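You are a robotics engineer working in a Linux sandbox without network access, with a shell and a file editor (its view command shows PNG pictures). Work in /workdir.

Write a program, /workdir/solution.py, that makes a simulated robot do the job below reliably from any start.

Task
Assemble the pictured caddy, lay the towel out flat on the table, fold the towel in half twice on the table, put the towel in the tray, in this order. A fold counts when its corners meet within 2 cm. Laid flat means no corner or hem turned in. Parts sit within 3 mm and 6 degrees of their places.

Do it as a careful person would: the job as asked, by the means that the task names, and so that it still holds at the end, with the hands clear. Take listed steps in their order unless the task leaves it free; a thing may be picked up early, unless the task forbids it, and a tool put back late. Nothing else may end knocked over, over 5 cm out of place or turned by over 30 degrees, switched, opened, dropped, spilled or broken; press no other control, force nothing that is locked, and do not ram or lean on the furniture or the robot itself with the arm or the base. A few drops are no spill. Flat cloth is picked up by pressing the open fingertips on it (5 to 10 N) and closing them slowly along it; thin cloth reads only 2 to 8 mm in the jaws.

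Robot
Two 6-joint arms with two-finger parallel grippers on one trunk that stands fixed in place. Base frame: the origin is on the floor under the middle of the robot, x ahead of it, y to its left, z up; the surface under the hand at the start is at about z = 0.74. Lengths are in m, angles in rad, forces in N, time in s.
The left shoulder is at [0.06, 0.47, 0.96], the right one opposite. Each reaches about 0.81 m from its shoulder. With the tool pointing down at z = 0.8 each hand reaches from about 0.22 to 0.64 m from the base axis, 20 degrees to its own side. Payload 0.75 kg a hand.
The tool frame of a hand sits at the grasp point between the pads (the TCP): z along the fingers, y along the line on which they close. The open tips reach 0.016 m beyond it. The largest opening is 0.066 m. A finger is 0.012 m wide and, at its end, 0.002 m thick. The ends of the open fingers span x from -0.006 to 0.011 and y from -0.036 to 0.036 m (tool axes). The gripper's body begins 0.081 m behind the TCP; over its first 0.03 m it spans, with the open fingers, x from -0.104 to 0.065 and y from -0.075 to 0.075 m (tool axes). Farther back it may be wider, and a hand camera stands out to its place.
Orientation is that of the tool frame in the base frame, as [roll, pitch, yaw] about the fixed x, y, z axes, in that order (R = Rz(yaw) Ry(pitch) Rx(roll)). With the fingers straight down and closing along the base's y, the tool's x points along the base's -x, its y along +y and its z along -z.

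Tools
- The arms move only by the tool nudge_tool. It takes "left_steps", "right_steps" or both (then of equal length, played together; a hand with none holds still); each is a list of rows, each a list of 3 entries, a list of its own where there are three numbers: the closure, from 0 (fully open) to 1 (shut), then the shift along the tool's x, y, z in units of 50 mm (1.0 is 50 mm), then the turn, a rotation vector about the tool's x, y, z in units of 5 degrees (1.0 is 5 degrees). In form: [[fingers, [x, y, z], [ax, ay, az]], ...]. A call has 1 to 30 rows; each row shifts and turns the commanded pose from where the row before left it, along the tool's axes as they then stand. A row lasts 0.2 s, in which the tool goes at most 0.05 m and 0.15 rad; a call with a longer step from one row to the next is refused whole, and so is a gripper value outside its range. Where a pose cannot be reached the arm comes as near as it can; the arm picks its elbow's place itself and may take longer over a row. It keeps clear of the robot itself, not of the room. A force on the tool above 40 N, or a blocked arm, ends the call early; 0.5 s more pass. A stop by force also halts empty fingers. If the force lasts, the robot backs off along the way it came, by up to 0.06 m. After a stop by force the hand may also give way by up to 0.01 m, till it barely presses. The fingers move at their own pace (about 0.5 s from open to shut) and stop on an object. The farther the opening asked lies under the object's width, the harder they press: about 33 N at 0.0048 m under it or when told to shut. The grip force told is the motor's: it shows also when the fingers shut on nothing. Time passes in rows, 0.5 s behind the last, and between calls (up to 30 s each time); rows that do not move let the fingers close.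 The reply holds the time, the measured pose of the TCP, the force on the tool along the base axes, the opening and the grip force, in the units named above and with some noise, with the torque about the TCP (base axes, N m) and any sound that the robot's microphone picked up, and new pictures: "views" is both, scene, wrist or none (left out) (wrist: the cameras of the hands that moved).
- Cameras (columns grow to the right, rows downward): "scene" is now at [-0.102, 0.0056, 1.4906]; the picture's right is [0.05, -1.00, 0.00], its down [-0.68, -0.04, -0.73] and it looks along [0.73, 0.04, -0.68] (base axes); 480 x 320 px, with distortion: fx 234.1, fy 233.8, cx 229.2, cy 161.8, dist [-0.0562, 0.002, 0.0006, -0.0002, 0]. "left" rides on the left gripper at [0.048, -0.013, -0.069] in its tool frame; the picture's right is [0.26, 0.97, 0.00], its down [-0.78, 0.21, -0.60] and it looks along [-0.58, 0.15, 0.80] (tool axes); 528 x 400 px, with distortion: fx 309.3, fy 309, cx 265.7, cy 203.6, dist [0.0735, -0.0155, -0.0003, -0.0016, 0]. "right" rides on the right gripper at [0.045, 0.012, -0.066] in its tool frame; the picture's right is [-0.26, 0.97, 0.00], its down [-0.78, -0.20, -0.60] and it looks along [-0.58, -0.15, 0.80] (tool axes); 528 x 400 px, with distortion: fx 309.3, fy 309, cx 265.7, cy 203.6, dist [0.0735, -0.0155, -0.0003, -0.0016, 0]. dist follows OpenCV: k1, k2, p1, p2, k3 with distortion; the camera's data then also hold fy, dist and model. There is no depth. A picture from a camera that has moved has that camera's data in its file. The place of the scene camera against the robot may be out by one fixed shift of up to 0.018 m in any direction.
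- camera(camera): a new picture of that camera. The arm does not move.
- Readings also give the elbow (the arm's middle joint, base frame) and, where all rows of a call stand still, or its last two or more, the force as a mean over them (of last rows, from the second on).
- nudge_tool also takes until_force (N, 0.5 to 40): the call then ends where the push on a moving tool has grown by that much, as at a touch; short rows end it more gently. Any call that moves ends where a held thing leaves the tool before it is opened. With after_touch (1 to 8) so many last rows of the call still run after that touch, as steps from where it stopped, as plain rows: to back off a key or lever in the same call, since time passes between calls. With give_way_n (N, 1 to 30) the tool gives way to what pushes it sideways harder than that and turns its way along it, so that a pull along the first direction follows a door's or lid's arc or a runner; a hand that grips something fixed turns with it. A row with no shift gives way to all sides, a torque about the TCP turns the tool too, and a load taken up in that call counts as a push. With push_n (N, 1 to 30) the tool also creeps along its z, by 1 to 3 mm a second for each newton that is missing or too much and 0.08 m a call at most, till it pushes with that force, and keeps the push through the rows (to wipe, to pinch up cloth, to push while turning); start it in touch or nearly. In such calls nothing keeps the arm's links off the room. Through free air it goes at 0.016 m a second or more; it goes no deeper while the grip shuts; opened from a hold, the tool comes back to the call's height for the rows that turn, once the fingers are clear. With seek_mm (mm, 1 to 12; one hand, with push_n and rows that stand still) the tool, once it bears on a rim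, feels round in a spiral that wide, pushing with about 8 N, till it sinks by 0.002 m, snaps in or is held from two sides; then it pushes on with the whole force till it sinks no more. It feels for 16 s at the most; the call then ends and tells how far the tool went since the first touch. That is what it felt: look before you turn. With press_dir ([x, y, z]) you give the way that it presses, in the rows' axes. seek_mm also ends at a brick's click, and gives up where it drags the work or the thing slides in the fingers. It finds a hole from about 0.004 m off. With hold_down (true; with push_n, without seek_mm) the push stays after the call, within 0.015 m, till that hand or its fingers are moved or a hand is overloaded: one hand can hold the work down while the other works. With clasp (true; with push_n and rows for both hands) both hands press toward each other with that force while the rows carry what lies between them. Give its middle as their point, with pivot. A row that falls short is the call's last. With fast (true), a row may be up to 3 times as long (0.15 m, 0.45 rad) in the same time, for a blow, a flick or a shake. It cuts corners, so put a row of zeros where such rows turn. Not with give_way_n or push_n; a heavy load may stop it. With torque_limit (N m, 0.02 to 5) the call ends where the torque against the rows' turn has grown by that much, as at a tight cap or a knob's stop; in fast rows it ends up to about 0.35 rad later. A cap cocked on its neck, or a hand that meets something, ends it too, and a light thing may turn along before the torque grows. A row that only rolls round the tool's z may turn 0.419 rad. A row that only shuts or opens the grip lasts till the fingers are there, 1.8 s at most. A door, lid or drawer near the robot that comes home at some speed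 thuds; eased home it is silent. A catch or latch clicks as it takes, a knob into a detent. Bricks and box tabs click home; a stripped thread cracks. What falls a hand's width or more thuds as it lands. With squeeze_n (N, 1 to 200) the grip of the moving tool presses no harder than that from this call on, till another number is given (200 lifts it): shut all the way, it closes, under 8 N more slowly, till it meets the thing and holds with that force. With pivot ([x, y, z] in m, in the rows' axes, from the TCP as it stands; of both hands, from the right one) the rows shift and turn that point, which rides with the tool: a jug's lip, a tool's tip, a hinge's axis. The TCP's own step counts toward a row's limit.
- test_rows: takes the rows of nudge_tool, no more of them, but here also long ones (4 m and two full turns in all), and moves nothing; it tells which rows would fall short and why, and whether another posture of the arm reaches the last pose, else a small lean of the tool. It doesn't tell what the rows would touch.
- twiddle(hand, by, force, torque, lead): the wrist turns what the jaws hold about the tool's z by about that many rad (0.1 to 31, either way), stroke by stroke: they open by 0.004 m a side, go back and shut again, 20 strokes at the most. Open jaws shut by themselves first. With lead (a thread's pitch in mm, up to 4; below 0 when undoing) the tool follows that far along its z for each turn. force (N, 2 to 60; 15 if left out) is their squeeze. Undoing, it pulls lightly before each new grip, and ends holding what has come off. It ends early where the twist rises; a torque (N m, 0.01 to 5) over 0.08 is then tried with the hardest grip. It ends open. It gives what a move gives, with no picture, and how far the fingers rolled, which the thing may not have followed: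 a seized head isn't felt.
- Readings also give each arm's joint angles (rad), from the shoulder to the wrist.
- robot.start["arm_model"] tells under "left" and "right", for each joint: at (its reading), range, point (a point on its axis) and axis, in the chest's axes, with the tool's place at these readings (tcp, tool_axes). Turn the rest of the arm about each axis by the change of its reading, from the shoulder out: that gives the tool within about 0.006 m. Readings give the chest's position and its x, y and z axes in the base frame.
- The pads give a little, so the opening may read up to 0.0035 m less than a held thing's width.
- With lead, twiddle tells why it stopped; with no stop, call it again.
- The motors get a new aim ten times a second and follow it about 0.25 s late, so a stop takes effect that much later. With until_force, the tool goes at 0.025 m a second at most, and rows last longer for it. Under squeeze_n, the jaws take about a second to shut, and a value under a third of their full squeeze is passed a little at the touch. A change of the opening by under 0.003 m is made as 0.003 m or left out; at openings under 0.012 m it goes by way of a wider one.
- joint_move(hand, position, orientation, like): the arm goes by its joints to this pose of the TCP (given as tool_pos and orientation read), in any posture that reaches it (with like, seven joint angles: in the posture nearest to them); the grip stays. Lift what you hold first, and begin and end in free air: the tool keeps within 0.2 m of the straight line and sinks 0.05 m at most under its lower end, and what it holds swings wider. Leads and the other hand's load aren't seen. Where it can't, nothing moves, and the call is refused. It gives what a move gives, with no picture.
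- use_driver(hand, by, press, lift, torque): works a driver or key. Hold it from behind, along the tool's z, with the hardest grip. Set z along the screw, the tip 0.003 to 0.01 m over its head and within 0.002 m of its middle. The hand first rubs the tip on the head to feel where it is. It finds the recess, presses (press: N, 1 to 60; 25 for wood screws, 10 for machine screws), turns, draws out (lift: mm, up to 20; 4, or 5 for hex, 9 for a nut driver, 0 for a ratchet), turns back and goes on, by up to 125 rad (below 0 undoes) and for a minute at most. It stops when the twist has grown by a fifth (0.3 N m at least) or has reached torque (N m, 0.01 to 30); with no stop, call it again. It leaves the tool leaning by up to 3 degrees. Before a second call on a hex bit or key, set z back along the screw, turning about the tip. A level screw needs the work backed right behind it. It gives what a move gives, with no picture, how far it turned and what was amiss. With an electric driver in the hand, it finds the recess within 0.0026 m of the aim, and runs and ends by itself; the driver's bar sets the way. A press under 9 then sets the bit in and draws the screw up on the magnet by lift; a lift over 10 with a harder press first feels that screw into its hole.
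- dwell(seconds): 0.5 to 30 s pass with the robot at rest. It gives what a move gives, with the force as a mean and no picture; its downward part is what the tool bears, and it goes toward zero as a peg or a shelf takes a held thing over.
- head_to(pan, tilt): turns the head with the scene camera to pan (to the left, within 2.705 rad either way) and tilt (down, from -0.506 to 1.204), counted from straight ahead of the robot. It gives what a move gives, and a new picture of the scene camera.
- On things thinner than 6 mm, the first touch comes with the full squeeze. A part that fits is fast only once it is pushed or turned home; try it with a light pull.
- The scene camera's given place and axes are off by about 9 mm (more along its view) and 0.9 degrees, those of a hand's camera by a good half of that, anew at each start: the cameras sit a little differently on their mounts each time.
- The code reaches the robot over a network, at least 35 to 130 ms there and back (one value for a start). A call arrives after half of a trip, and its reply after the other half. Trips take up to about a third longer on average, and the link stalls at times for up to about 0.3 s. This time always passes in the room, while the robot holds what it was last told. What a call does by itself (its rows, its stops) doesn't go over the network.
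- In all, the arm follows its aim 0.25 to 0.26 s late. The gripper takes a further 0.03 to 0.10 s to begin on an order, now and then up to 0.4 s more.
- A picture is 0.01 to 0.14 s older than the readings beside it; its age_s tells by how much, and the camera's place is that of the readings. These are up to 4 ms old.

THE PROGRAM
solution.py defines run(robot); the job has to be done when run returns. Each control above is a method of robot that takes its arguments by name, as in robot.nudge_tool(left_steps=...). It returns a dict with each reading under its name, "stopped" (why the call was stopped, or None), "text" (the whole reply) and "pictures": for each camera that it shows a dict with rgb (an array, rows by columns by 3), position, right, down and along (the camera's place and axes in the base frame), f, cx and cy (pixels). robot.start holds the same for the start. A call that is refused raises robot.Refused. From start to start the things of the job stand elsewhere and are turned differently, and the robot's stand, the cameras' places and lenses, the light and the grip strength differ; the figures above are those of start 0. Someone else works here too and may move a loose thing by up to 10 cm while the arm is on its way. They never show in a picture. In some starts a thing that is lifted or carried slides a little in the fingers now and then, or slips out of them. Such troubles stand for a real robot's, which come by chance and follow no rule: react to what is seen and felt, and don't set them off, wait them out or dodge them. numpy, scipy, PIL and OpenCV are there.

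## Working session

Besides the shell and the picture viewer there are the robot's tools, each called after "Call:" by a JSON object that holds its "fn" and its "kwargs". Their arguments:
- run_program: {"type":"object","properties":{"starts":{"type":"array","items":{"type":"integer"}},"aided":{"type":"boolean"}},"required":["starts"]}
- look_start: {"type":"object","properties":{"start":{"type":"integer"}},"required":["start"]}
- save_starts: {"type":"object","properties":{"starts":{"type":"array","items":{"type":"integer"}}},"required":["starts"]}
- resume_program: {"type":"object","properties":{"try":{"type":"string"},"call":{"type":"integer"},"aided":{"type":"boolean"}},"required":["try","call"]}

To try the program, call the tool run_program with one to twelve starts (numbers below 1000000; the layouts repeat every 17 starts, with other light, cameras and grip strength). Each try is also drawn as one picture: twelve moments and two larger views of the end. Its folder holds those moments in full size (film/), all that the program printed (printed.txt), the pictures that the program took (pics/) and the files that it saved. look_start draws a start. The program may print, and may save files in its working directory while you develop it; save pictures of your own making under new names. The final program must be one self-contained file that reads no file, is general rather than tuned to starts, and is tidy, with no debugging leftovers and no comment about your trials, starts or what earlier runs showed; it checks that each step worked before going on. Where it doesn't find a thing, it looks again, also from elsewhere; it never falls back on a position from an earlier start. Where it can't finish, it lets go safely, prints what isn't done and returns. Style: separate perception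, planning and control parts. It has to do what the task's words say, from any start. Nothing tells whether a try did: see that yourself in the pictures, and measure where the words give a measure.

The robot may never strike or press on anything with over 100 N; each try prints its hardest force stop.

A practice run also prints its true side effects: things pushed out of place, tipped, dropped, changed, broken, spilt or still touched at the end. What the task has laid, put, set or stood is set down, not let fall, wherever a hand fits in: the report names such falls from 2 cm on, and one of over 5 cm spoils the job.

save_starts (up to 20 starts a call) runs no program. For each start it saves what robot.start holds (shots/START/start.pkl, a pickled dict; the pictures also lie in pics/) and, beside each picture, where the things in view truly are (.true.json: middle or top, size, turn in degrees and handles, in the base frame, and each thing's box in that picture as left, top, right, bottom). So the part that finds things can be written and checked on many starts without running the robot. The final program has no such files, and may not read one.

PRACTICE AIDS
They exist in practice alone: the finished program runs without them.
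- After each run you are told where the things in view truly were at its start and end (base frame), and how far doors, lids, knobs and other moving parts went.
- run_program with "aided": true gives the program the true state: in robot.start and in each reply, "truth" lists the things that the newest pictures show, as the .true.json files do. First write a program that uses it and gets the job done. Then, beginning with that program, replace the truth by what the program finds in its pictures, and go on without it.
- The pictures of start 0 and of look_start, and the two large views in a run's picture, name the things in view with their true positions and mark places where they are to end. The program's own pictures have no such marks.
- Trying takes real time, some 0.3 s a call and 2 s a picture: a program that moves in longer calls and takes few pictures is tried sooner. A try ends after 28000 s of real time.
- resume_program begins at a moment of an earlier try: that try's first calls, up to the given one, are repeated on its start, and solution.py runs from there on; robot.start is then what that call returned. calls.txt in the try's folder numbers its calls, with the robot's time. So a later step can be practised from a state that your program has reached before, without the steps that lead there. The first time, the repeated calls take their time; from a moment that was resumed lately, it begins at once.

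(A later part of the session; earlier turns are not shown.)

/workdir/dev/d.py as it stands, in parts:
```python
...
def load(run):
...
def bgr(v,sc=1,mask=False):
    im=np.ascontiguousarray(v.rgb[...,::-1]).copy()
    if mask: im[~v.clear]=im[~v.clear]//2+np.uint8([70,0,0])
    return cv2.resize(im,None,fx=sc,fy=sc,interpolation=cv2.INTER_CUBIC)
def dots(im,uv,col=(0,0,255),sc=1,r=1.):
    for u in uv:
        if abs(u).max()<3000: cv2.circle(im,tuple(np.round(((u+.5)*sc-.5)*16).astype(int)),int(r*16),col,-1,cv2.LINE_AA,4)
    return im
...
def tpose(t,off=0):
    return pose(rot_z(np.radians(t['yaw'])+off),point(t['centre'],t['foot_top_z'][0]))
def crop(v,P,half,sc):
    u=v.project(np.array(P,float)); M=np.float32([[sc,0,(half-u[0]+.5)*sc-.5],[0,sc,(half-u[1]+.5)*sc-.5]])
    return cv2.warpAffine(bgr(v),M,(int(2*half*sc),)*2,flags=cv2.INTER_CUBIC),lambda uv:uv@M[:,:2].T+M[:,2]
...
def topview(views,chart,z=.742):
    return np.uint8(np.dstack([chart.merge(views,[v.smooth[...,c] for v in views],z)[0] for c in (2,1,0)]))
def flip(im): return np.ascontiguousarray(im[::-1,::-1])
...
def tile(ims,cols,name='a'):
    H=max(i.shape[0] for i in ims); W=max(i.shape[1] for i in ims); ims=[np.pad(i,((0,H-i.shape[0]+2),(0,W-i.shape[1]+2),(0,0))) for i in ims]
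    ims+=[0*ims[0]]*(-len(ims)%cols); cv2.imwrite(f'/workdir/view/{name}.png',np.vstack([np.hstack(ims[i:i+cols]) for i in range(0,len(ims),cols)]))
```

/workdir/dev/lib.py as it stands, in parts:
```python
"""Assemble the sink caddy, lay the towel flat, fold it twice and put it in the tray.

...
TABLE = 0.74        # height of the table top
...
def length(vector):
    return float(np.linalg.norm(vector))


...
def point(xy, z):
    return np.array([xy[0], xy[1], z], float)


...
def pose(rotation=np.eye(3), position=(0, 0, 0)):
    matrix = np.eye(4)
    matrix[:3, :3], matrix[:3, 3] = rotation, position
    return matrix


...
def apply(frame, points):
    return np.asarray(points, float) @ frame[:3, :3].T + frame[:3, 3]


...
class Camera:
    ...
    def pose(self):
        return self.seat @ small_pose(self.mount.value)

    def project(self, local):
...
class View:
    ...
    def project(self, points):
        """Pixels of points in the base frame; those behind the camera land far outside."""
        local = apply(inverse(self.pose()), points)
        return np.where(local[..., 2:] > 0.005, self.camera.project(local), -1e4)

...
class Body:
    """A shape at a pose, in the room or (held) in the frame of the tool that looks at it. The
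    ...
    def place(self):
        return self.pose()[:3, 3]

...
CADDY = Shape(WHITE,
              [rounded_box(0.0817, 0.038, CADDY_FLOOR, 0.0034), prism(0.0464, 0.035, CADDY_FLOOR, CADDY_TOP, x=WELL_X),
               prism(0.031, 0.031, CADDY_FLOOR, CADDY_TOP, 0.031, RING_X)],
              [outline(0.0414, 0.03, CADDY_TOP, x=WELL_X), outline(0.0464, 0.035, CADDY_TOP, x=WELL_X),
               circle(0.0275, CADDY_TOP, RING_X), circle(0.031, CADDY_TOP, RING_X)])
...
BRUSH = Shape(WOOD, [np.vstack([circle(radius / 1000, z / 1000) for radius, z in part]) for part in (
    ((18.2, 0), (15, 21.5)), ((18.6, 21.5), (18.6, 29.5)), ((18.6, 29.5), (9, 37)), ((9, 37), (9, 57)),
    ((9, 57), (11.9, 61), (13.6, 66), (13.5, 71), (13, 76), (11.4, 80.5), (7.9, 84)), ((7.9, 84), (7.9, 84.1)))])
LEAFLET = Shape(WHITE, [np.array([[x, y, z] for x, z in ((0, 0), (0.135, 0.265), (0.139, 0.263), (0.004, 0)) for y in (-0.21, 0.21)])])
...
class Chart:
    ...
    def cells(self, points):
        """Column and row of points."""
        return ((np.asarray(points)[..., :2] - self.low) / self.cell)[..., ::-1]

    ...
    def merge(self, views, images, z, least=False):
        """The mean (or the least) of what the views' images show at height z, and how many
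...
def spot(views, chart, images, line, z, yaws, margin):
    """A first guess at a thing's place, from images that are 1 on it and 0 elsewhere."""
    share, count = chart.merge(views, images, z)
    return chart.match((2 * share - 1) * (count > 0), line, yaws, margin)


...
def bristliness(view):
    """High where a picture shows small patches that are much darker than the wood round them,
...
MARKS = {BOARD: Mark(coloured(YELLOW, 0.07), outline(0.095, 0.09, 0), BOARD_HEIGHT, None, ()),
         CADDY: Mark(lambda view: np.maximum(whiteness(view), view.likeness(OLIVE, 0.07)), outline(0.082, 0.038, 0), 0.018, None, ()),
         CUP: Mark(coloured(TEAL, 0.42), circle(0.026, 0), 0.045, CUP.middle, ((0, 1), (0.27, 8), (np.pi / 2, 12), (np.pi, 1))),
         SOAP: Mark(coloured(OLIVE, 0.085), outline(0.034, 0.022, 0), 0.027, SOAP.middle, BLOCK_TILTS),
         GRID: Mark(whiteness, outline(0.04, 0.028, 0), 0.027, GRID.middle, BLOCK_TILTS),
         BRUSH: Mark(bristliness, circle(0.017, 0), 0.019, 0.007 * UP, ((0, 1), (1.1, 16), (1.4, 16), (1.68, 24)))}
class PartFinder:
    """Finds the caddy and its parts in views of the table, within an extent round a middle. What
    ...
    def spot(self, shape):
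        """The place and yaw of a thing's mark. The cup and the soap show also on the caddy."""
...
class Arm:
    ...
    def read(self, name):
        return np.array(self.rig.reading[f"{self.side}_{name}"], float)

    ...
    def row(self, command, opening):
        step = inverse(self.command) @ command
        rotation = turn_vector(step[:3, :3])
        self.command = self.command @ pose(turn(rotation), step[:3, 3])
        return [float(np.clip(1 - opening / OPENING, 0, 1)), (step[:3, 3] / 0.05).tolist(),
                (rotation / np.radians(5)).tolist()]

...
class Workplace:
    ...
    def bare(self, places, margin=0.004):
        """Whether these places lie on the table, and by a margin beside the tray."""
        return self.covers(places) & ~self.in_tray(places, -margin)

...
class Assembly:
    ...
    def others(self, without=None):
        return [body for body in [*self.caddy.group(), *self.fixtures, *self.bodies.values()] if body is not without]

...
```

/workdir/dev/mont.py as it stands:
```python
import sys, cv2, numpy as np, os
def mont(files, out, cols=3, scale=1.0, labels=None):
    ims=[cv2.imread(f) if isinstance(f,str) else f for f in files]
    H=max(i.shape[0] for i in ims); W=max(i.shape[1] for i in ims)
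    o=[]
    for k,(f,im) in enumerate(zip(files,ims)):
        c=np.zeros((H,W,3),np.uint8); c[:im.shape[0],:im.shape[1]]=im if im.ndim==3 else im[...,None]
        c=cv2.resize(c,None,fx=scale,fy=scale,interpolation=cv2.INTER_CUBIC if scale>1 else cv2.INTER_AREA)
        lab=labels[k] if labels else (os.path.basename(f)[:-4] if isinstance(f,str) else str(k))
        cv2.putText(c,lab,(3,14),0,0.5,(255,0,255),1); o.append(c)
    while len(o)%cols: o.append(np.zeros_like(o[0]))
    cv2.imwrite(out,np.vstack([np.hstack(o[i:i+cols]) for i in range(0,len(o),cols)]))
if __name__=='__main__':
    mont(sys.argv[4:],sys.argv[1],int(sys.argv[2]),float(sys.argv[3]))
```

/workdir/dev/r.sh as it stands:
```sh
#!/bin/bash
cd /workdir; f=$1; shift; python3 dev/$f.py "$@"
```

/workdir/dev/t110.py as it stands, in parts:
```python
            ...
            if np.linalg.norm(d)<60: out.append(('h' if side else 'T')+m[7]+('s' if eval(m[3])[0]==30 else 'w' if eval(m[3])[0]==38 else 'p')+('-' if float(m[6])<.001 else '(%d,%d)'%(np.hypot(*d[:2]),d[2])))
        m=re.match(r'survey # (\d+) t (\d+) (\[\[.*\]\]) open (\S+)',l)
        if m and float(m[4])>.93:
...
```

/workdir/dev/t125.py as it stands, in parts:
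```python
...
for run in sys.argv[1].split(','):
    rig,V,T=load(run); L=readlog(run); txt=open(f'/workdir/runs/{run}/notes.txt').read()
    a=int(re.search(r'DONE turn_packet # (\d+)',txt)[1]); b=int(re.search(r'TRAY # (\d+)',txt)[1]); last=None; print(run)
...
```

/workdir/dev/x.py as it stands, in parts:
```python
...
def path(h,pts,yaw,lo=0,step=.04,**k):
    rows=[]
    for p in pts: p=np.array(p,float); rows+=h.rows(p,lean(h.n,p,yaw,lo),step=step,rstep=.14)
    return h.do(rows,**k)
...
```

```bash
cd /workdir && for s in 14 20 21; do echo == $s; grep -nE 'survey|RETRY|track|examine|SITS|picked' runs/052_start$s/notes.txt | cut -c1-230 | tail -22; head -5 runs/052_start$s/printed.txt; done; cat dev/d.py; cat dev/t77.py
```

```text
== 14
33: track # 60 brus c0.18 [1, 1, 2] t1/0
34: picked # 63 w 0.0239 pitch 0.0
39:RETRY # 78 the brush is not where it was expected <- assemble move inspect track
40:survey # 88 cadd c0.14 [0, 0, 0] t0/0 y-0.3 brus c0.10 [0, -1, 0] t1/0
41: track # 89 brus c0.08 [0, -1, 0] t1/0
42: picked # 93 w 0.0244 pitch 0.0
47:RETRY # 106 the brush is not where it was expected <- assemble move inspect track
48:survey # 116 cadd c0.14 [-1, -1, 0] t0/0 y-0.4 brus c0.07 [0, 0, 1] t1/0
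49: examine # 120 brus c0.09 [1, 0, 0] t1/0
50: track # 121 brus c0.09 [0, 1, 0] t1/0
51: picked # 125 w 0.0239 pitch 0.0
56:RETRY # 140 the brush is not where it was expected <- assemble move inspect track
57:survey # 150 cadd c0.13 [0, 0, 0] t0/0 y-0.2 brus c0.10 [1, 0, 0] t1/0
58: track # 151 brus c0.09 [0, 1, 0] t1/0
59: picked # 155 w 0.0239 pitch 0.0
64:RETRY # 169 the brush is not where it was expected <- assemble move inspect track
65:survey # 179 cadd c0.15 [-1, 0, 0] t0/0 y-0.3 brus c0.07 [-1, 0, 0] t0/0
66: examine # 183 brus c0.10 [0, 0, 0] t2/0
67: track # 184 brus c0.09 [0, 1, 0] t2/0
68: picked # 188 w 0.0244 pitch 0.0
73:RETRY # 204 the brush is not where it was expected <- assemble move inspect track
74:survey # 214 cadd c0.13 [0, 0, 0] t0/0 y-0.3 brus c0.10 [0, 1, 0] t0/0
EXC RuntimeError('time limit')
== 20
42: examine # 111 brus c0.03 [-62, -226, -6] t65/0
43:RETRY # 111 the brush or the caddy was not found <- assemble move
44:survey # 121 cadd c0.16 [0, -1, 0] t0/0 y0.3 brus c0.04 [-4, -272, -30] t102/0
45: examine # 125 brus c0.02 [29, -364, -27] t95/0
46:RETRY # 125 the brush or the caddy was not found <- assemble move
47:survey # 135 cadd c0.16 [0, -1, 0] t0/0 y-0.2 brus c0.02 [-165, -308, -4] t2/0
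48: examine # 139 brus c0.02 [-79, -187, -18] t84/0
49:RETRY # 139 the brush or the caddy was not found <- assemble move
50:survey # 149 cadd c0.16 [0, -1, 0] t0/0 y0.5 brus c0.03 [-7, -278, -26] t97/0
51: examine # 153 brus c0.02 [27, -367, -30] t100/0
52:RETRY # 153 the brush or the caddy was not found <- assemble move
53:survey # 163 cadd c0.16 [0, -1, 0] t0/0 y0.1 brus c0.02 [-166, -304, -4] t1/0
54: examine # 167 brus c0.01 [-54, -218, -14] t82/0
55:RETRY # 167 the brush or the caddy was not found <- assemble move
56:survey # 177 cadd c0.16 [0, -1, 0] t0/0 y0.4 brus c0.02 [-74, -327, -19] t80/0
57: examine # 181 brus c0.02 [-153, -389, -5] t2/0
58:RETRY # 181 the brush or the caddy was not found <- assemble move
59:survey # 191 cadd c0.16 [0, -1, 0] t0/0 y-0.2 brus c0.02 [-166, -300, -6] t0/0
60: examine # 195 brus c0.02 [-50, -216, -22] t77/0
61:RETRY # 195 the brush or the caddy was not found <- assemble move
70:    self.survey(0.5 * (surveys > 0) * (-1)**surveys)
74:  File "solution.py", line 2007, in survey
EXC RuntimeError('time limit')
== 21
32:SITS # 63 t 177 soap [0.1, 0.6, -0.7] a0.3 TRUE [1.2, 1.0] foot 34 tilt 0 yaw 0
33: examine # 67 brus c0.17 [1, -1, 1] t97/96
34: track # 69 brus c0.17 [0, 0, 1] t97/96
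35:RETRY # 69 the right arm cannot reach [ 0.54 -0.6   0.78] <- assemble move pick_up line
36:survey # 79 cadd c0.15 [0, 0, 0] t0/0 y-0.2 brus c0.17 [0, -2, 2] t99/96
37: examine # 83 brus c0.17 [0, -2, 1] t98/96
38: track # 85 brus c0.15 [0, -1, 2] t98/96
39:RETRY # 85 the right arm cannot reach [ 0.54 -0.6   0.78] <- assemble move pick_up line
40:survey # 95 cadd c0.16 [0, 0, 0] t0/0 y0.1 brus c0.14 [0, -1, 3] t101/96
41: examine # 99 brus c0.17 [0, -1, 1] t98/96
42: track # 101 brus c0.14 [0, 0, 2] t98/96
43:RETRY # 101 the right arm cannot reach [ 0.54 -0.6   0.78] <- assemble move pick_up line
44:survey # 111 cadd c0.15 [0, 0, 0] t0/0 y-0.2 brus c0.17 [0, -2, 2] t98/96
45: examine # 115 brus c0.17 [0, -1, 1] t97/96
46: track # 117 brus c0.19 [0, 3, 1] t97/96
47: picked # 120 w 0.0239 pitch 0.9
52: track # 132 brus c0.12 [-1, 0, 1] t1/0
53: track # 132 brus c0.12 [-1, 0, 1] t1/0
54: track # 132 brus c0.12 [-1, 0, 1] t1/0
55:SITS # 132 t 447 brush [1.3, 0.2, 1.2] a0.5 TRUE [1.3, -0.2] foot 18 tilt 0
56: track # 132 soap c0.28 [0, -1, 0] t0/0 y-0.2
57:SITS # 132 t 447 soap [0.1, 0.7, -1.1] a0.5 TRUE [1.2, 1.0] foot 34 tilt 0 yaw 0
from lib import *
import pickle,glob,json,time,os,sys
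from mont import mont
np.set_printoptions(precision=3,suppress=True,linewidth=200)
def readlog(run):
    p=glob.glob(f'/workdir/runs/{run}*/log.pkl') if not os.path.isdir(f'/workdir/runs/{run}') else [f'/workdir/runs/{run}/log.pkl']
    f=open(p[0],'rb'); L=[]
    while True:
        try: L.append(pickle.load(f))
        except Exception: break
    return L[0] if isinstance(L[0],list) else L
class Rb: pass
def load(run):
    L=readlog(run); r=Rb(); r.start=L[0][2]; num=(run if 'start' in run else glob.glob(f'/workdir/runs/{run}*')[0]).split('start')[-1]; k0=f'/workdir/dev/cache/start_{num}.pkl'
    if r.start['t']>0: r.start=pickle.load(open(k0 if os.path.exists(k0) else f'/workdir/shots/{num}/start.pkl','rb'))
    rig=Rig(r); w=rig.w=Workplace(rig)
    if os.path.exists(f'/workdir/dev/cache/h{num}.pkl') and int(run[:3])>19:
        vals,poses,w.toMine,rig.camera.seat,rig.camera.wood=pickle.load(open(f'/workdir/dev/cache/h{num}.pkl','rb'))
    else: vals,poses,w.toMine=pickle.load(open(f'/workdir/dev/cache/{num}.pkl','rb'))
    for u,v in zip(rig.left.model.unknowns+rig.right.model.unknowns+[rig.camera.mount],vals): u.value[:]=v
    w.tray,w.near_edge,w.left_edge=[Body(s,p) for s,p in zip((TRAY,TABLE_EDGE,TABLE_EDGE),poses)]
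    V={'scene':[],'left':[],'right':[]}; T={}
    for i,(n,k,rep) in enumerate(L):
        rig.reading.update(rep); T={**T,**{t['name']:t for t in rep.get('truth',[])}}
        for c,p in rep.get('pictures',{}).items():
            v=View(rig.camera,p) if c=='scene' else getattr(rig,c).view(p); v.call=i; v.truth=T; V[c].append(v)
    return rig,V,T
def bgr(v,sc=1,mask=False):
    im=np.ascontiguousarray(v.rgb[...,::-1]).copy()
    if mask: im[~v.clear]=im[~v.clear]//2+np.uint8([70,0,0])
    return cv2.resize(im,None,fx=sc,fy=sc,interpolation=cv2.INTER_CUBIC)
def dots(im,uv,col=(0,0,255),sc=1,r=1.):
    for u in uv:
        if abs(u).max()<3000: cv2.circle(im,tuple(np.round(((u+.5)*sc-.5)*16).astype(int)),int(r*16),col,-1,cv2.LINE_AA,4)
    return im
def show(v,matches,sc=1,mask=True):
    im=bgr(v,sc,mask)
    for e in matches:
        if e.view is v and len(e.points):
            ok=(abs(e.residuals())<1.3)&(e.weights>0); uv=v.camera.project(apply(e.relative(),e.points))
            dots(im,uv[ok],(0,200,0),sc); dots(im,uv[~ok],(0,0,255),sc)
    return im
def tpose(t,off=0):
    return pose(rot_z(np.radians(t['yaw'])+off),point(t['centre'],t['foot_top_z'][0]))
def crop(v,P,half,sc):
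    u=v.project(np.array(P,float)); M=np.float32([[sc,0,(half-u[0]+.5)*sc-.5],[0,sc,(half-u[1]+.5)*sc-.5]])
    return cv2.warpAffine(bgr(v),M,(int(2*half*sc),)*2,flags=cv2.INTER_CUBIC),lambda uv:uv@M[:,:2].T+M[:,2]
def bestviews(views,P,n,r=.03):
    sc=[]
    for v in views:
        uv=v.project(np.array(P)+circle(r,0)); sc.append(lookup(v.clear,uv).mean()**4/length(v.eye()-P))
    return [views[i] for i in np.argsort(sc)[::-1][:n]]
class Replay:
    class Refused(Exception): pass
    def __init__(s,run): s.L=readlog(run); s.start=s.L[0][2]; s.i=0; s.n=0; s.truth={t['name']:t for r in s.L for t in r[2].get('truth',[])}
    def __getattr__(s,n):
        def f(**k):
            s.i+=1
            assert s.L[s.i][0]==n,(s.i,n,s.L[s.i][0])
            while n=='nudge_tool' and 'views' in k and not s.L[s.i][2].get('pictures'): s.i+=1
            return s.L[s.i][2]
        return f

def topview(views,chart,z=.742):
    return np.uint8(np.dstack([chart.merge(views,[v.smooth[...,c] for v in views],z)[0] for c in (2,1,0)]))
def flip(im): return np.ascontiguousarray(im[::-1,::-1])
def drawtips(o,views,sc=1,truth=None,tips=None):
    im=cv2.resize(topview(views,o.chart),None,fx=sc,fy=sc); c=o.chart.cells
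    dots(im,c(o.contour[o.sure])[::3],(0,255,0),sc,.6); dots(im,c(o.contour[~o.sure])[::3],(255,0,0),sc,.6)
    for t in (o.tips() if tips is None else tips): dots(im,c([t.place+d*heading(t.inward)[:2] for d in (0,.004,.008,.012)]),(0,0,0),sc,1.5)
    if truth is not None: dots(im,c(truth),(255,0,255),sc,2)
    return flip(im)
def tile(ims,cols,name='a'):
    H=max(i.shape[0] for i in ims); W=max(i.shape[1] for i in ims); ims=[np.pad(i,((0,H-i.shape[0]+2),(0,W-i.shape[1]+2),(0,0))) for i in ims]
    ims+=[0*ims[0]]*(-len(ims)%cols); cv2.imwrite(f'/workdir/view/{name}.png',np.vstack([np.hstack(ims[i:i+cols]) for i in range(0,len(ims),cols)]))
from t76 import *
R=[]
for run in sys.argv[1:]:
    for name,c,part,views,C,cargo,true,w in cases(run):
        cargo={s:[p for p in PARTS if p.shape is s][0].seat for s in cargo}
        row=[]; vs=views[:3]
        for sp in (RELEASED,(1e-5,1e-5,.03,.003,.003,.001)):
            for v in views: v.error.value[:]=0
            caddy=Body(CADDY,C,cargo=cargo); body=Body(part.shape,C@part.seat)
            body=refine(vs,body,caddy.group(),40,sp); caddy=refine(vs,caddy,[body],25,STANDING)
            f=pose_on(vs,caddy.loose(STANDING),body,sp); off,tilt,spin=part.misplacement(f); row.append((off-(true-part.seat)[:3,3])*1000); tl=tilt if sp is RELEASED else tl
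        R.append(row); print(name[-7:],c,part.name,'true',((true-part.seat)[:2,3]*1000).round(1),*[r.round(1) for r in row],round(np.degrees(tl),1))
R=np.array(R)[...,:2]; print('mean',R.mean(0),'rms',np.sqrt((R**2).sum(2).mean(0)))
```

```bash
cd /workdir && cat src/20_fit.py | sed -n 150,419p; sed -n 1,110p src/22_things.py
```

```text
def wood_tone(view):
    """The colour of the table top in this picture: the commonest warm colour on it."""
    grid = np.stack(np.meshgrid(np.arange(0.33, 0.75, 0.005), np.arange(-0.9, 0.36, 0.005), [TABLE]), -1)
    pixels = view.project(grid.reshape(-1, 3))
    colours = sample(view.tones, pixels[lookup(view.clear, pixels)][None])[0, :, :2]
    centre = np.median(colours[colours[:, 0] > np.percentile(colours[:, 0], 70)], 0)
    for _ in range(4):
        centre = colours[np.linalg.norm(colours - centre, axis=1) < 0.1].mean(0)
    return np.float32([*centre, 0])


class Shape:
    """A thing's form: convex solids that make its outline, and rims that show inside it. The
    solids of a shape without rims are stacked along z, and their outlines show on each other."""

    def __init__(self, colour, solids, rims=()):
        self.colour, self.solids, self.rims = colour, solids, rims
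        self.points = np.vstack(solids or [np.zeros(3)])
        self.middle = (self.points.min(0) + self.points.max(0)) / 2

    def foreign(self, colours):
        """How unlike this thing some colours are; a thing without a colour is black."""
        if self.colour is None:
            return np.maximum(colours[..., 2], 4.0)
        return np.linalg.norm(colours[..., :2] - self.colour, axis=-1)


class Body:
    """A shape at a pose, in the room or (held) in the frame of the tool that looks at it. The
    pose is uncertain by a turn round its middle and a shift, along the axes of that frame. Its
    `cargo` tells the poses on it of other shapes, which move with it."""

    RESTING = (1e-5, 1e-5, 0.3, 0.03, 0.03, 1e-6)
    FREE = (0.1, 0.1, 0.1, 0.005, 0.005, 0.004)

    def __init__(self, shape, origin, spread=RESTING, held=False, cargo=()):
        self.shape, self.origin, self.held, self.cargo = shape, origin, held, dict(cargo)
        self.error = Unknown(*spread)
        self.support, self.shown, self.clarity = 0.0, 0, 0.0

    def pose(self, view=None):
        middle = apply(self.origin, self.shape.middle)
        frame = shifted(small_pose(self.error.value) @ shifted(self.origin, -middle), middle)
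        return view.tool() @ frame if self.held and view else frame

    def loose(self, spread=FREE):
        return Body(self.shape, self.pose(), spread, self.held, self.cargo)

    def group(self):
        return [self] + [Rider(self, shape) for shape in self.cargo]

    def fixed(self):
        return self.loose((1e-6,) * 6)

    def may_show(self, view):
        """Mask of the pixels at which this body can be seen."""
        return view.clear

    @property
    def place(self):
        return self.pose()[:3, 3]

    @property
    def middle(self):
        return apply(self.pose(), self.shape.middle)

    @property
    def yaw(self):
        return bearing(self.pose()[:3, 0])


class Rider(Body):
    """A piece of another body's cargo."""

    def __init__(self, carrier, shape):
        super().__init__(shape, carrier.cargo[shape])
        self.carrier, self.error = carrier, carrier.error

    def pose(self, view=None):
        return self.carrier.pose(view) @ self.origin


class Finger(Body):
    """One finger of a hand, as seen by that hand's camera."""

    def __init__(self, view, side):
        lines = [line[::-side] for line in finger_lines(np.sign(view.camera.seat[1, 3]), side)]
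        super().__init__(Shape(None, [], lines), np.eye(4), (0.003,) * 3 + (0.0002,) * 3, held=True)
        self.camera, self.side = view.camera, side

    def pose(self, view=None):
        return super().pose(view) @ pose(position=(0, self.side * view.width / 2, 0))

    def may_show(self, view):
        return np.full(view.clear.shape, view.camera is self.camera)


def spaced(line, pixels, spacing):
    """Evenly spaced points along a line in space whose vertices show at these pixels."""
    run = np.r_[0, np.cumsum(np.minimum(np.linalg.norm(np.diff(pixels, axis=0), axis=1), 900))]
    stations = np.arange(spacing / 2, run[-1] - 0.5, spacing)
    return tuple(np.stack([np.interp(stations + ahead, run, c) for c in line.T], -1) for ahead in (0, 0.5))


class Edges:
    """The edges of one body that a view should show, and where they are found in it."""

    def __init__(self, view, body, others, spacing):
        self.view, self.body = view, body
        frame = body.pose(view)
        to_camera = inverse(view.pose()) @ frame
        cover = np.zeros(view.clear.shape, np.uint8)
        for other in others:
            if other is not body and self.covers(other):
                for solid in other.shape.solids:
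                    pixels = view.project(apply(other.pose(view), solid))
                    if (pixels > -1e4).all():
                        fill_hull(cover, pixels)
        free = body.may_show(view) & ~grown(cover, 3)
        own, eye = np.zeros_like(cover), inverse(to_camera)[2, 3]
        lines = [(line, not body.shape.solids, free) for line in body.shape.rims if not body.shape.solids or eye > line[0, 2]]
        for solid in sorted(body.shape.solids, key=lambda solid: abs(eye - np.clip(eye, solid[:, 2].min(), solid[:, 2].max()))):
            local = apply(to_camera, solid)
            if (local[:, 2] > 0.005).all():
                order = cv2.convexHull(np.float32(local[:, :2] / local[:, 2:]), returnPoints=False)[:, 0]
                lines.append((solid[np.r_[order, order[0]]], True, free & ~grown(own, 1) if own.any() else free))
                fill_hull(own, view.camera.project(local))
        found = [(np.zeros((0, 3)), np.zeros((0, 2)), np.zeros((0, 2)), np.zeros(0, bool))]
        for line, outline, visible in lines:
            points, ahead = spaced(line, view.project(apply(frame, line)), spacing)
            pixels = view.project(apply(frame, points))
            along = unit(view.project(apply(frame, ahead)) - pixels)
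            normals = np.c_[along[:, 1], -along[:, 0]]
            at_outline = ~lookup(own, pixels + 2 * normals).astype(bool) | (not outline) & (lookup(own, pixels - 2 * normals) == 0)
            keep = lookup(visible, pixels) & ((at_outline == outline) | (not body.shape.rims))
            found.append((points[keep], pixels[keep], normals[keep], at_outline[keep] & outline))
        self.points, self.pixels, self.normals, self.outline = map(np.concatenate, zip(*found))
        self.free = free

    def covers(self, other):
        """Whether the other body is the one in front where the two overlap in the picture."""
        if not (other.shape.solids and self.body.shape.solids):
            return not self.body.held
        view, eye = self.view, self.view.eye()
        ranges = []
        for body in (other, self.body):
            points = apply(body.pose(view), body.shape.points)
            ranges.append((points[:, 2].min(), points[:, 2].max(), length(points.mean(0) - eye)))
        (low, high, far), (own_low, own_high, own_far) = ranges
        if low > own_low + 0.003 or own_low > low + 0.003:
            return low > own_low or (high > own_high + 0.003 and far < own_far)
        return high > own_high + 0.01 or far < own_far

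    def profiles(self, image, steps):
        """What an image shows on lines across the edges."""
        across = self.pixels[:, None] + steps[:, None] * self.normals[:, None]
        along = self.normals[:, None, ::-1] * [1, -1]
        return sum(sample(image, across + k * along) for k in (-1.5, 0, 1.5)) / 3

    def contrast(self, steps):
        """How sharply the picture changes between each of these steps and the next but one."""
        profile = self.profiles(self.view.smooth, steps)
        slope = (profile[:, 2:] - profile[:, :-2]) / (profile.mean((1, 2), keepdims=True) + 13)
        grey = slope.mean(2, keepdims=True)
        return np.linalg.norm(0.4 * grey + 1.2 * (slope - grey), axis=2)

    def search(self, reach):
        """Moves each point to the best edge within `reach` pixels across it."""
        self.weights = np.zeros(len(self.points))
        if not len(self.points):
            return self
        steps = np.arange(-reach - 1.5, reach + 1.6, 0.5)
        across = self.pixels[:, None] + steps[:, None] * self.normals[:, None]
        if reach > FINE:
            foreign = self.body.shape.foreign(self.profiles(self.view.tones, steps))
            change = (foreign[:, 2:] - foreign[:, :-2]) * self.outline[:, None]
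        else:
            change = self.contrast(steps)
        before, middle, after = change[:, :-2], change[:, 1:-1], change[:, 2:]
        steps, across = steps[2:-2], across[:, 2:-2]
        peaks = (middle > before) & (middle >= after) & (middle > 0.015) & lookup(self.free, across)
        merit = peaks * np.sqrt(np.clip(middle, 0, 0.15)) * np.exp(-0.8 * (steps / reach)**2)
        best = np.arange(len(merit)), merit.argmax(1)
        bend = np.minimum(before[best] - 2 * middle[best] + after[best], -1e-6)
        offset = steps[best[1]] + np.clip(0.25 * (before[best] - after[best]) / bend, -0.25, 0.25)
        self.pixels = self.pixels + offset[:, None] * self.normals
        self.weights = peaks[best] * np.clip(middle[best] / 0.06, 0, 1)
        return self

    def relative(self):
        return inverse(self.view.pose()) @ self.body.pose(self.view)

    def residuals(self):
        seen = self.view.camera.project(apply(self.relative(), self.points))
        return ((seen - self.pixels) * self.normals).sum(1)

    def slopes(self, unknowns):
        """Derivatives of the residuals by the numbers in these unknowns."""
        camera, relative, step = self.view.camera, self.relative(), 1e-5
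        local = apply(relative, self.points)
        seen = camera.project(local)
        pull = np.stack([((camera.project(local + step * axis) - seen) * self.normals).sum(1)
                         for axis in np.eye(3)], 1) / step
        back = inverse(relative)
        involved = [self.body.error, self.view.error, camera.mount] + (camera.model.unknowns if camera.model else [])
        twists = []
        for unknown in unknowns:
            for i in range(len(unknown.value)):
                motion = np.eye(4)
                if unknown in involved:
                    unknown.value[i] += step
                    motion = self.relative() @ back
                    unknown.value[i] -= step
                twists.append([motion[2, 1], motion[0, 2], motion[1, 0], *motion[:3, 3]])
        return np.c_[np.cross(local, pull), pull] @ np.array(twists).T / step


def fit(views, bodies, reaches, others=(), calibrate=()):
    """Moves the bodies, and the unknowns in `calibrate`, till their edges lie on those in the
    views. Each body then tells how many points of its edges are `shown` in the views, and as
    `support` the share of them that was found there."""
    unknowns = list(dict.fromkeys(body.error for body in bodies)) + list(calibrate)
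    spread = np.concatenate([unknown.spread for unknown in unknowns])
    everything = list(bodies) + list(others)
    for reach in reaches:
        spacing = 5 if reach <= 6 else 9
        matches = [Edges(view, body, everything, spacing).search(reach) for view in views for body in bodies]
        useful = [edges for edges in matches if edges.weights.any()]
        if not useful:
            break
        slopes = np.vstack([edges.slopes(unknowns) for edges in useful]) * spread
        weights = np.concatenate([edges.weights for edges in useful])
        residuals = np.concatenate([edges.residuals() for edges in useful])
        values = np.concatenate([unknown.value for unknown in unknowns]) / spread
        noise, change = max(reach / 4, 0.6), np.zeros(len(values))
        for scale in (2 * noise, 1.5 * noise, noise, noise):
            trust = weights / (1 + ((residuals + slopes @ change) / scale)**2) / (2 * noise)**2
            change = -np.linalg.solve(slopes.T @ (slopes * trust[:, None]) + np.eye(len(values)),
                                      slopes.T @ (trust * residuals) + values)
        for unknown, part in zip(unknowns, np.split(change * spread, np.cumsum([len(u.value) for u in unknowns]))):
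            unknown.value += part
    for body in bodies:
        own = [edges for edges in matches if edges.body is body and len(edges.points)]
        hits = [(np.abs(edges.residuals()) < 1.3) & (edges.weights > 0) for edges in own]
        hits = np.concatenate(hits + [np.zeros(5, bool)])
        body.support, body.shown = float(hits.mean()), len(hits) - 5
    return matches


def scan(views, bodies, unknown, reach, others=()):
    """Tries many values for the six numbers of an unknown, and takes those at which the bodies'
    edges meet the most contrast, within `reach` pixels. Returns how much that stands out."""
    matches = [Edges(view, body, [*bodies, *others], 6) for view in views for body in bodies]
    matches = [edges for edges in matches if len(edges.points)]
    if not matches:
        return 0.0
    contrast = np.vstack([edges.contrast(np.arange(-reach - 0.5, reach + 0.6, 0.5)) for edges in matches])
    evidence = np.sqrt(np.clip(contrast / 0.08, 0, 1))
    evidence -= gaussian_filter1d(evidence, 10, axis=1)
    slopes = np.float32(np.vstack([edges.slopes([unknown]) for edges in matches]) * unknown.spread)
    random, best, points = np.random.default_rng(0), np.zeros((1, 6)), np.arange(len(slopes))
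    for scale, blur, count in ((1.0, 4, 1200), (0.4, 3, 600), (0.2, 2, 400), (0.08, 1, 300)):
        trials = np.vstack([best, best[np.arange(count) % len(best)] + scale * random.normal(size=(count, 6))])
        columns = np.clip(2 * (np.float32(trials) @ slopes.T + reach) + 0.5, 0, 4 * reach).astype(int)
        scores = gaussian_filter1d(evidence, blur, axis=1)[points, columns].sum(1) / (len(points) + 20)
        scores -= 0.001 * (trials**2).sum(1)
        best = trials[np.argsort(-scores)[:6]]
    unknown.value += best[0] * unknown.spread
    return float(scores.max())
# ======================================================================================
# Perception: the rigid things
# ======================================================================================

def outline(half_x, half_y, z, radius=0.0, x=0.0):
    """A level, closed line: a rectangle with rounded corners, or a circle."""
    points = []
    for quarter, (sx, sy) in enumerate(((1, 1), (-1, 1), (-1, -1), (1, -1))):
        for angle in (quarter + np.linspace(0, 1, 9 if radius else 1)) * np.pi / 2:
            points.append([x + sx * (half_x - radius), sy * (half_y - radius), z] + radius * heading(angle))
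    return np.array(points + points[:1])


def circle(radius, z, x=0.0):
    return outline(radius, radius, z, radius, x)


def prism(half_x, half_y, low, high, radius=0.0, x=0.0):
    return np.vstack([outline(half_x, half_y, z, radius, x) for z in (low, high)])


def rounded_box(half_x, half_y, height, bevel, radius=None):
    """A box whose level edges are rounded by `bevel`, and its upright ones by `radius`."""
    rings = []
    for angle in np.linspace(0, np.pi / 2, 4):
        inset, rise = bevel * (1 - np.cos(angle)), bevel * (1 - np.sin(angle))
        rings.append(prism(half_x - inset, half_y - inset, rise, height - rise, (radius or bevel) - inset + 1e-5))
    return np.vstack(rings)


TRAY_SIZE, TRAY_FLOOR = np.array([0.31, 0.24, 0.029]), 0.004
TRAY = Shape(WHITE, [rounded_box(0.155, 0.12, TRAY_SIZE[2], 0.002, 0.02)])
BOARD_HEIGHT = 0.008
BOARD = Shape(YELLOW, [rounded_box(0.095, 0.09, 0.009, 0.0034, 0.008)])
CADDY_FLOOR, CADDY_TOP, WELL_X, RING_X = 0.0145, 0.0215, -0.0347, 0.0477
CADDY = Shape(WHITE,
              [rounded_box(0.0817, 0.038, CADDY_FLOOR, 0.0034), prism(0.0464, 0.035, CADDY_FLOOR, CADDY_TOP, x=WELL_X),
               prism(0.031, 0.031, CADDY_FLOOR, CADDY_TOP, 0.031, RING_X)],
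              [outline(0.0414, 0.03, CADDY_TOP, x=WELL_X), outline(0.0464, 0.035, CADDY_TOP, x=WELL_X),
               circle(0.0275, CADDY_TOP, RING_X), circle(0.031, CADDY_TOP, RING_X)])
CUP = Shape(TEAL, [prism(0.026, 0.026, 0, 0.05, 0.026)], [circle(0.026, 0.05), circle(0.023, 0.05)])
SOAP = Shape(OLIVE, [rounded_box(0.0337, 0.022, 0.024, 0.004)])
GRID = Shape(WHITE, [prism(0.039, 0.028, 0.0188, 0.0198)],
             [np.array([[x, -0.024, 0.0198], [x, 0.024, 0.0198]]) for x in np.arange(-0.033, 0.034, 0.006)]
             + [np.array([[-0.039, y, 0.0198], [0.039, y, 0.0198]]) for y in (-0.024, 0.024)])
BRUSH = Shape(WOOD, [np.vstack([circle(radius / 1000, z / 1000) for radius, z in part]) for part in (
    ((18.2, 0), (15, 21.5)), ((18.6, 21.5), (18.6, 29.5)), ((18.6, 29.5), (9, 37)), ((9, 37), (9, 57)),
    ((9, 57), (11.9, 61), (13.6, 66), (13.5, 71), (13, 76), (11.4, 80.5), (7.9, 84)), ((7.9, 84), (7.9, 84.1)))])
LEAFLET = Shape(WHITE, [np.array([[x, y, z] for x, z in ((0, 0), (0.135, 0.265), (0.139, 0.263), (0.004, 0)) for y in (-0.21, 0.21)])])
TABLE_EDGE = Shape(WOOD, [], [np.linspace([0.0, 0.0, 0.0], [0.0, -1.0, 0.0], 40)])


class Chart:
    """A map of a part of the table, seen from straight above."""

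    def __init__(self, low, high, cell):
        self.low, self.cell = np.array(low[:2], float), cell
        xs, ys = (np.arange(a, b, cell) for a, b in zip(low[:2], high[:2]))
        self.xy = np.stack(np.meshgrid(xs, ys, indexing="ij"), -1)
        self.shape = self.xy.shape[:2]

    def cells(self, points):
        """Column and row of points."""
        return ((np.asarray(points)[..., :2] - self.low) / self.cell)[..., ::-1]

    def places(self, cells):
        return np.asarray(cells, float)[..., ::-1] * self.cell + self.low

    def pixels(self, view, z):
        return view.project(np.dstack([self.xy, np.full(self.shape, z)]))

    def merge(self, views, images, z, least=False):
        """The mean (or the least) of what the views' images show at height z, and how many
        views show it."""
        pixels = [self.pixels(view, z) for view in views]
        seen = np.array([lookup(view.clear, own) for view, own in zip(views, pixels)])
        values = np.array([sample(image.astype(np.float32), own) for image, own in zip(images, pixels)])
        count = np.float32(seen.sum(0))
        if least:
            return values.min(0, where=seen, initial=1e6) * (count > 0), count
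        return (values * seen).sum(0) / np.maximum(count, 1), count

    def match(self, evidence, line, yaws, margin):
        """Where a footprint fits best, with evidence inside it and none in a margin round it.
        Returns the score (1 at best), the place and the yaw."""
        half = int((np.linalg.norm(line[:, :2], axis=1).max() + margin) / self.cell) + 2
        best = (-np.inf, None, None)
        for yaw in yaws:
            inside = np.zeros((2 * half + 1,) * 2, np.uint8)
            fill_hull(inside, (line @ rot_z(yaw).T)[:, 1::-1] / self.cell + half)
            rim = grown(inside, round(margin / self.cell)) & (inside == 0)
            template = np.float32(inside / inside.sum() - rim / rim.sum()) / 2
            scores = cv2.filter2D(np.float32(evidence), -1, template, borderType=cv2.BORDER_CONSTANT)
            _, score, _, cell = cv2.minMaxLoc(scores)
            if score > best[0]:
                best = (score, self.places(cell), yaw)
        return best


def whiteness(view):
    """0 on the wood, 1 on white and grey things."""
    return np.clip(view.tones[..., :2] @ np.float32(WHITE) / np.dot(WHITE, WHITE), 0, 1)


def spot(views, chart, images, line, z, yaws, margin):
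    """A first guess at a thing's place, from images that are 1 on it and 0 elsewhere."""
    share, count = chart.merge(views, images, z)
    return chart.match((2 * share - 1) * (count > 0), line, yaws, margin)
```

```bash
cd /workdir && cat > dev/t130.py <<'E'
from d import *
run=sys.argv[1]; calls=[int(x) for x in sys.argv[2].split(',')]
rig,V,T=load(run); w=rig.w
P=apply(w.toMine,T['pot brush']['centre']); print(P,T['pot brush'])
vs=[v for v in V['right'] if calls[0]<=v.call<=calls[1]]
ims=[]
for v in vs:
    im=bgr(v,1,True); dots(im,v.project(np.array([point(P,TABLE)])),(255,0,255),1,3)
    b=cv2.cvtColor(np.uint8(np.clip(bristliness(v),0,3)*85),cv2.COLOR_GRAY2BGR)
    ims+=[cv2.resize(im,None,fx=.7,fy=.7),cv2.resize(b,None,fx=.7,fy=.7)]
tile(ims,4)
E
sh dev/r.sh t130 052_start20 112,121; grep -E 'survey' runs/052_start20/notes.txt | head -3 | cut -c1-250
```

```text
[ 0.558 -0.402  0.79 ] {'name': 'pot brush', 'centre': [0.552, -0.405, 0.79], 'size': [0.038, 0.038, 0.084], 'yaw': 113.0, 'tilt': 0, 'foot_top_z': [0.748, 0.832]}
survey # 13 cadd c0.18 [0, -1, 0] t0/0 y0.4 cup c0.19 [0, -1, 1] t15/14 soap c0.23 [0, 0, -1] t2/0 y-0.1 grid c0.17 [0, 0, -2] t0/0 y0.2 brus c0.02 [-95, -306, 3] t3/0
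survey # 79 cadd c0.16 [0, -1, 0] t0/0 y0.0 brus c0.01 [-134, -279, -26] t92/0
survey # 93 cadd c0.17 [0, -1, 0] t0/0 y0.3 brus c0.03 [-187, -342, -9] t62/0
```

View /workdir/view/a.png

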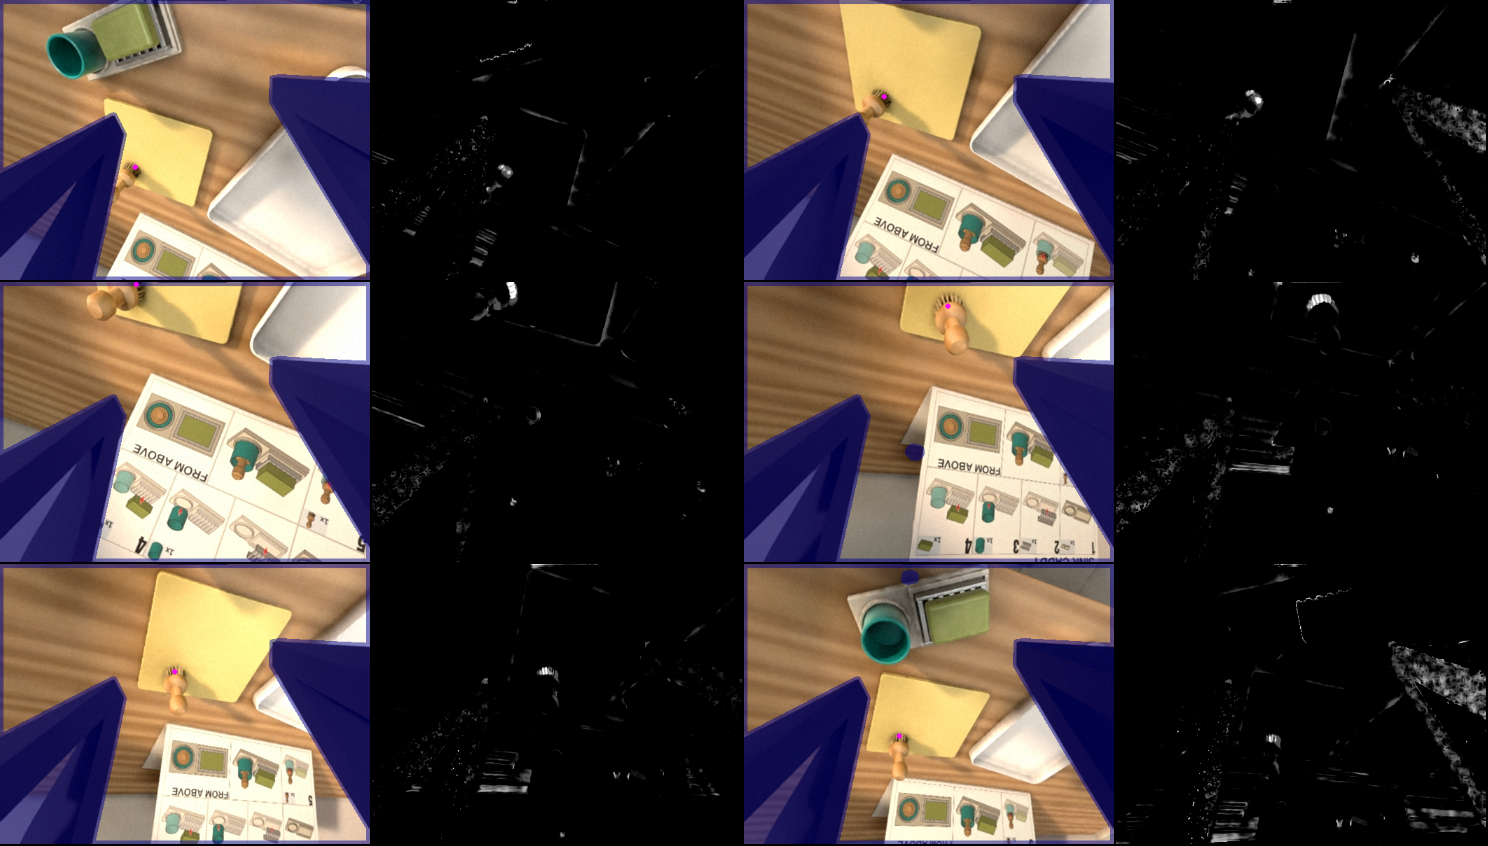

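```bash
cd /workdir && cat > dev/t131.py <<'E'
from d import *
import lib
run=sys.argv[1]; calls=[int(x) for x in sys.argv[2].split(',')]
rig,V,T=load(run); w=rig.w; num=run.split('start')[-1]
P=apply(w.toMine,T['pot brush']['centre'])
vs=[v for v in V['scene']+V['right'] if calls[0]<=v.call<=calls[1]]
print([v.call for v in vs])
leaf=Body(LEAFLET,pickle.load(open(f'/workdir/dev/cache/h{num}.pkl'+'l','rb'))); print(leaf.place,leaf.yaw)
middle=np.array([0.52,w.tray.place[1]-.28])
f=PartFinder(vs,[w.tray,leaf],w.bare,middle,.36)
mark=MARKS[BRUSH]
share,count=f.chart.merge(vs,[mark.image(v) for v in vs],TABLE+mark.height)
free=f.bare.copy(); behind, aside = np.moveaxis((f.chart.xy - leaf.place[:2]) @ leaf.pose()[:2, :2], -1, 0)
free &= (behind < -0.005) | (np.abs(aside) > 0.23 + 0.6 * behind)
a=cv2.resize(topview(vs,f.chart),None,fx=2,fy=2)
b=cv2.resize(np.uint8(np.dstack([np.clip(share*count/(count+.5)*255,0,255)]*2+[~free*120])),None,fx=2,fy=2)
print(f.spot(BRUSH),P)
for im in (a,b): dots(im,f.chart.cells(np.array([P])),(255,0,255),2,1)
tile([flip(a),flip(b)],2)
E
sh dev/r.sh t131 052_start20 112,121
```

```text
[115, 116, 117, 118, 119, 120, 121]
[ 0.712 -0.168  0.74 ] -0.12000000000000015
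(array([ 0.538, -0.707]), 0.0) [ 0.558 -0.402  0.79 ]
```

View /workdir/view/a.png

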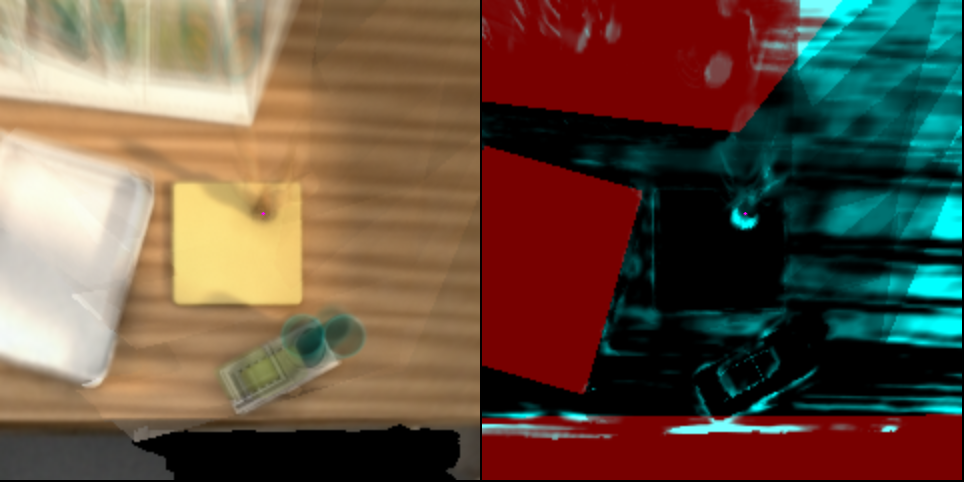

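```bash
cd /workdir && cat > dev/t132.py <<'E'
from d import *
import lib,re
from multiprocessing import Pool
def one(run):
    out=[]
    try: rig,V,T=load(run)
    except Exception as e: return [run+' '+repr(e)]
    w=rig.w; num=run.split('start')[-1]
    leaf=Body(LEAFLET,pickle.load(open(f'/workdir/dev/cache/h{num}.pkl'+'l','rb')))
    middle=np.array([0.52,w.tray.place[1]-.28])
    ends=[int(m) for m in re.findall(r'survey # (\d+)',open(f'/workdir/runs/{run}/notes.txt').read())][:3]
    for e in ends:
        vs=[v for v in V['scene']+V['right'] if e-7<=v.call<=e]
        P=apply(w.toMine,vs[-1].truth['pot brush']['centre']); row=[]
        for use in (vs,[v for v in vs if v.camera.model]):
            f=PartFinder(use,[w.tray,leaf],w.bare,middle,.36)
            c=vs[-1].truth['sink caddy']; f.others.append(Body(CADDY,w.toMine@tpose(c)))
            sc=[]; old=f.chart.match
            f.chart.match=lambda *a:(sc.append(r:=old(*a)),r)[1]
            xy,_=f.spot(BRUSH); row.append((round(length(xy-P[:2])*1000),round(sc[0][0],2)))
        out.append(f"{run} {e} {len(vs)} {row} tilt {vs[-1].truth['pot brush']['tilt']}")
    return out
with Pool(2) as p:
    for o in p.map(one,[os.path.basename(r) for r in sorted(glob.glob('/workdir/runs/052_start*')) if os.path.isdir(r)]): print(*o,sep='\n')
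E
sh dev/r.sh t132; cat > dev/t133.py <<'E'
from d import *
run=sys.argv[1]; a,b=[int(x) for x in sys.argv[2].split(',')]
rig,V,T=load(run); w=rig.w
vs=[v for v in V['right'] if a<=v.call<=b]; print([v.call for v in vs])
t=vs[-1].truth['pot brush']; print(t); C=w.toMine@tpose(vs[-1].truth['sink caddy'])
ims=[]
for v in vs: ims.append(crop(v,apply(w.toMine,t['centre']),110,1.6)[0])
tile(ims,len(ims))
E
sh dev/r.sh t133 052_start14 73,78; sed -n 34,39p runs/052_start14/notes.txt
```

```text
[75, 76, 77, 78]
{'name': 'pot brush', 'centre': [0.354, -0.438, 0.8], 'size': [0.038, 0.038, 0.084], 'yaw': 27.0, 'tilt': 0, 'foot_top_z': [0.758, 0.842]}
 picked # 63 w 0.0239 pitch 0.0
 load # 64 brus c0.19 [1, 1, 0] t1/2 inhand [-1, 1, 1] [1, 0, 0]
  cad 1 cadd c0.19 [-1, 0, 0] t0/0 y-0.5 102
 load # 65 brus c0.17 [0, 0, 0] t0/1 inhand [-1, 1, 1] [1, 0, 0]
 in # 73 [-0.5, -0.0, -0.3] F [-2.8, -0.8, 4.7]
RETRY # 78 the brush is not where it was expected <- assemble move inspect trackmultiprocessing.pool.RemoteTraceback: 
"""
Traceback (most recent call last):
  File "/workdir/dev/t132.py", line 9, in one
    leaf=Body(LEAFLET,pickle.load(open(f'/workdir/dev/cache/h{num}.pkl'+'l','rb')))
                                  ~~~~^^^^^^^^^^^^^^^^^^^^^^^^^^^^^^^^^^^^^^^^^^^
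FileNotFoundError: [Errno 2] No such file or directory: '/workdir/dev/cache/h5.pkll'
"""

The above exception was the direct cause of the following exception:

Traceback (most recent call last):
  File "/workdir/dev/t132.py", line 24, in <module>
    for o in p.map(one,[os.path.basename(r) for r in sorted(glob.glob('/workdir/runs/052_start*')) if os.path.isdir(r)]): print(*o,sep='\n')
             ~~~~~^^^^^^^^^^^^^^^^^^^^^^^^^^^^^^^^^^^^^^^^^^^^^^^^^^^^^^^^^^^^^^^^^^^^^^^^^^^^^^^^^^^^^^^^^^^^^^^^^^^^^^
FileNotFoundError: [Errno 2] No such file or directory: '/workdir/dev/cache/h5.pkll'
```

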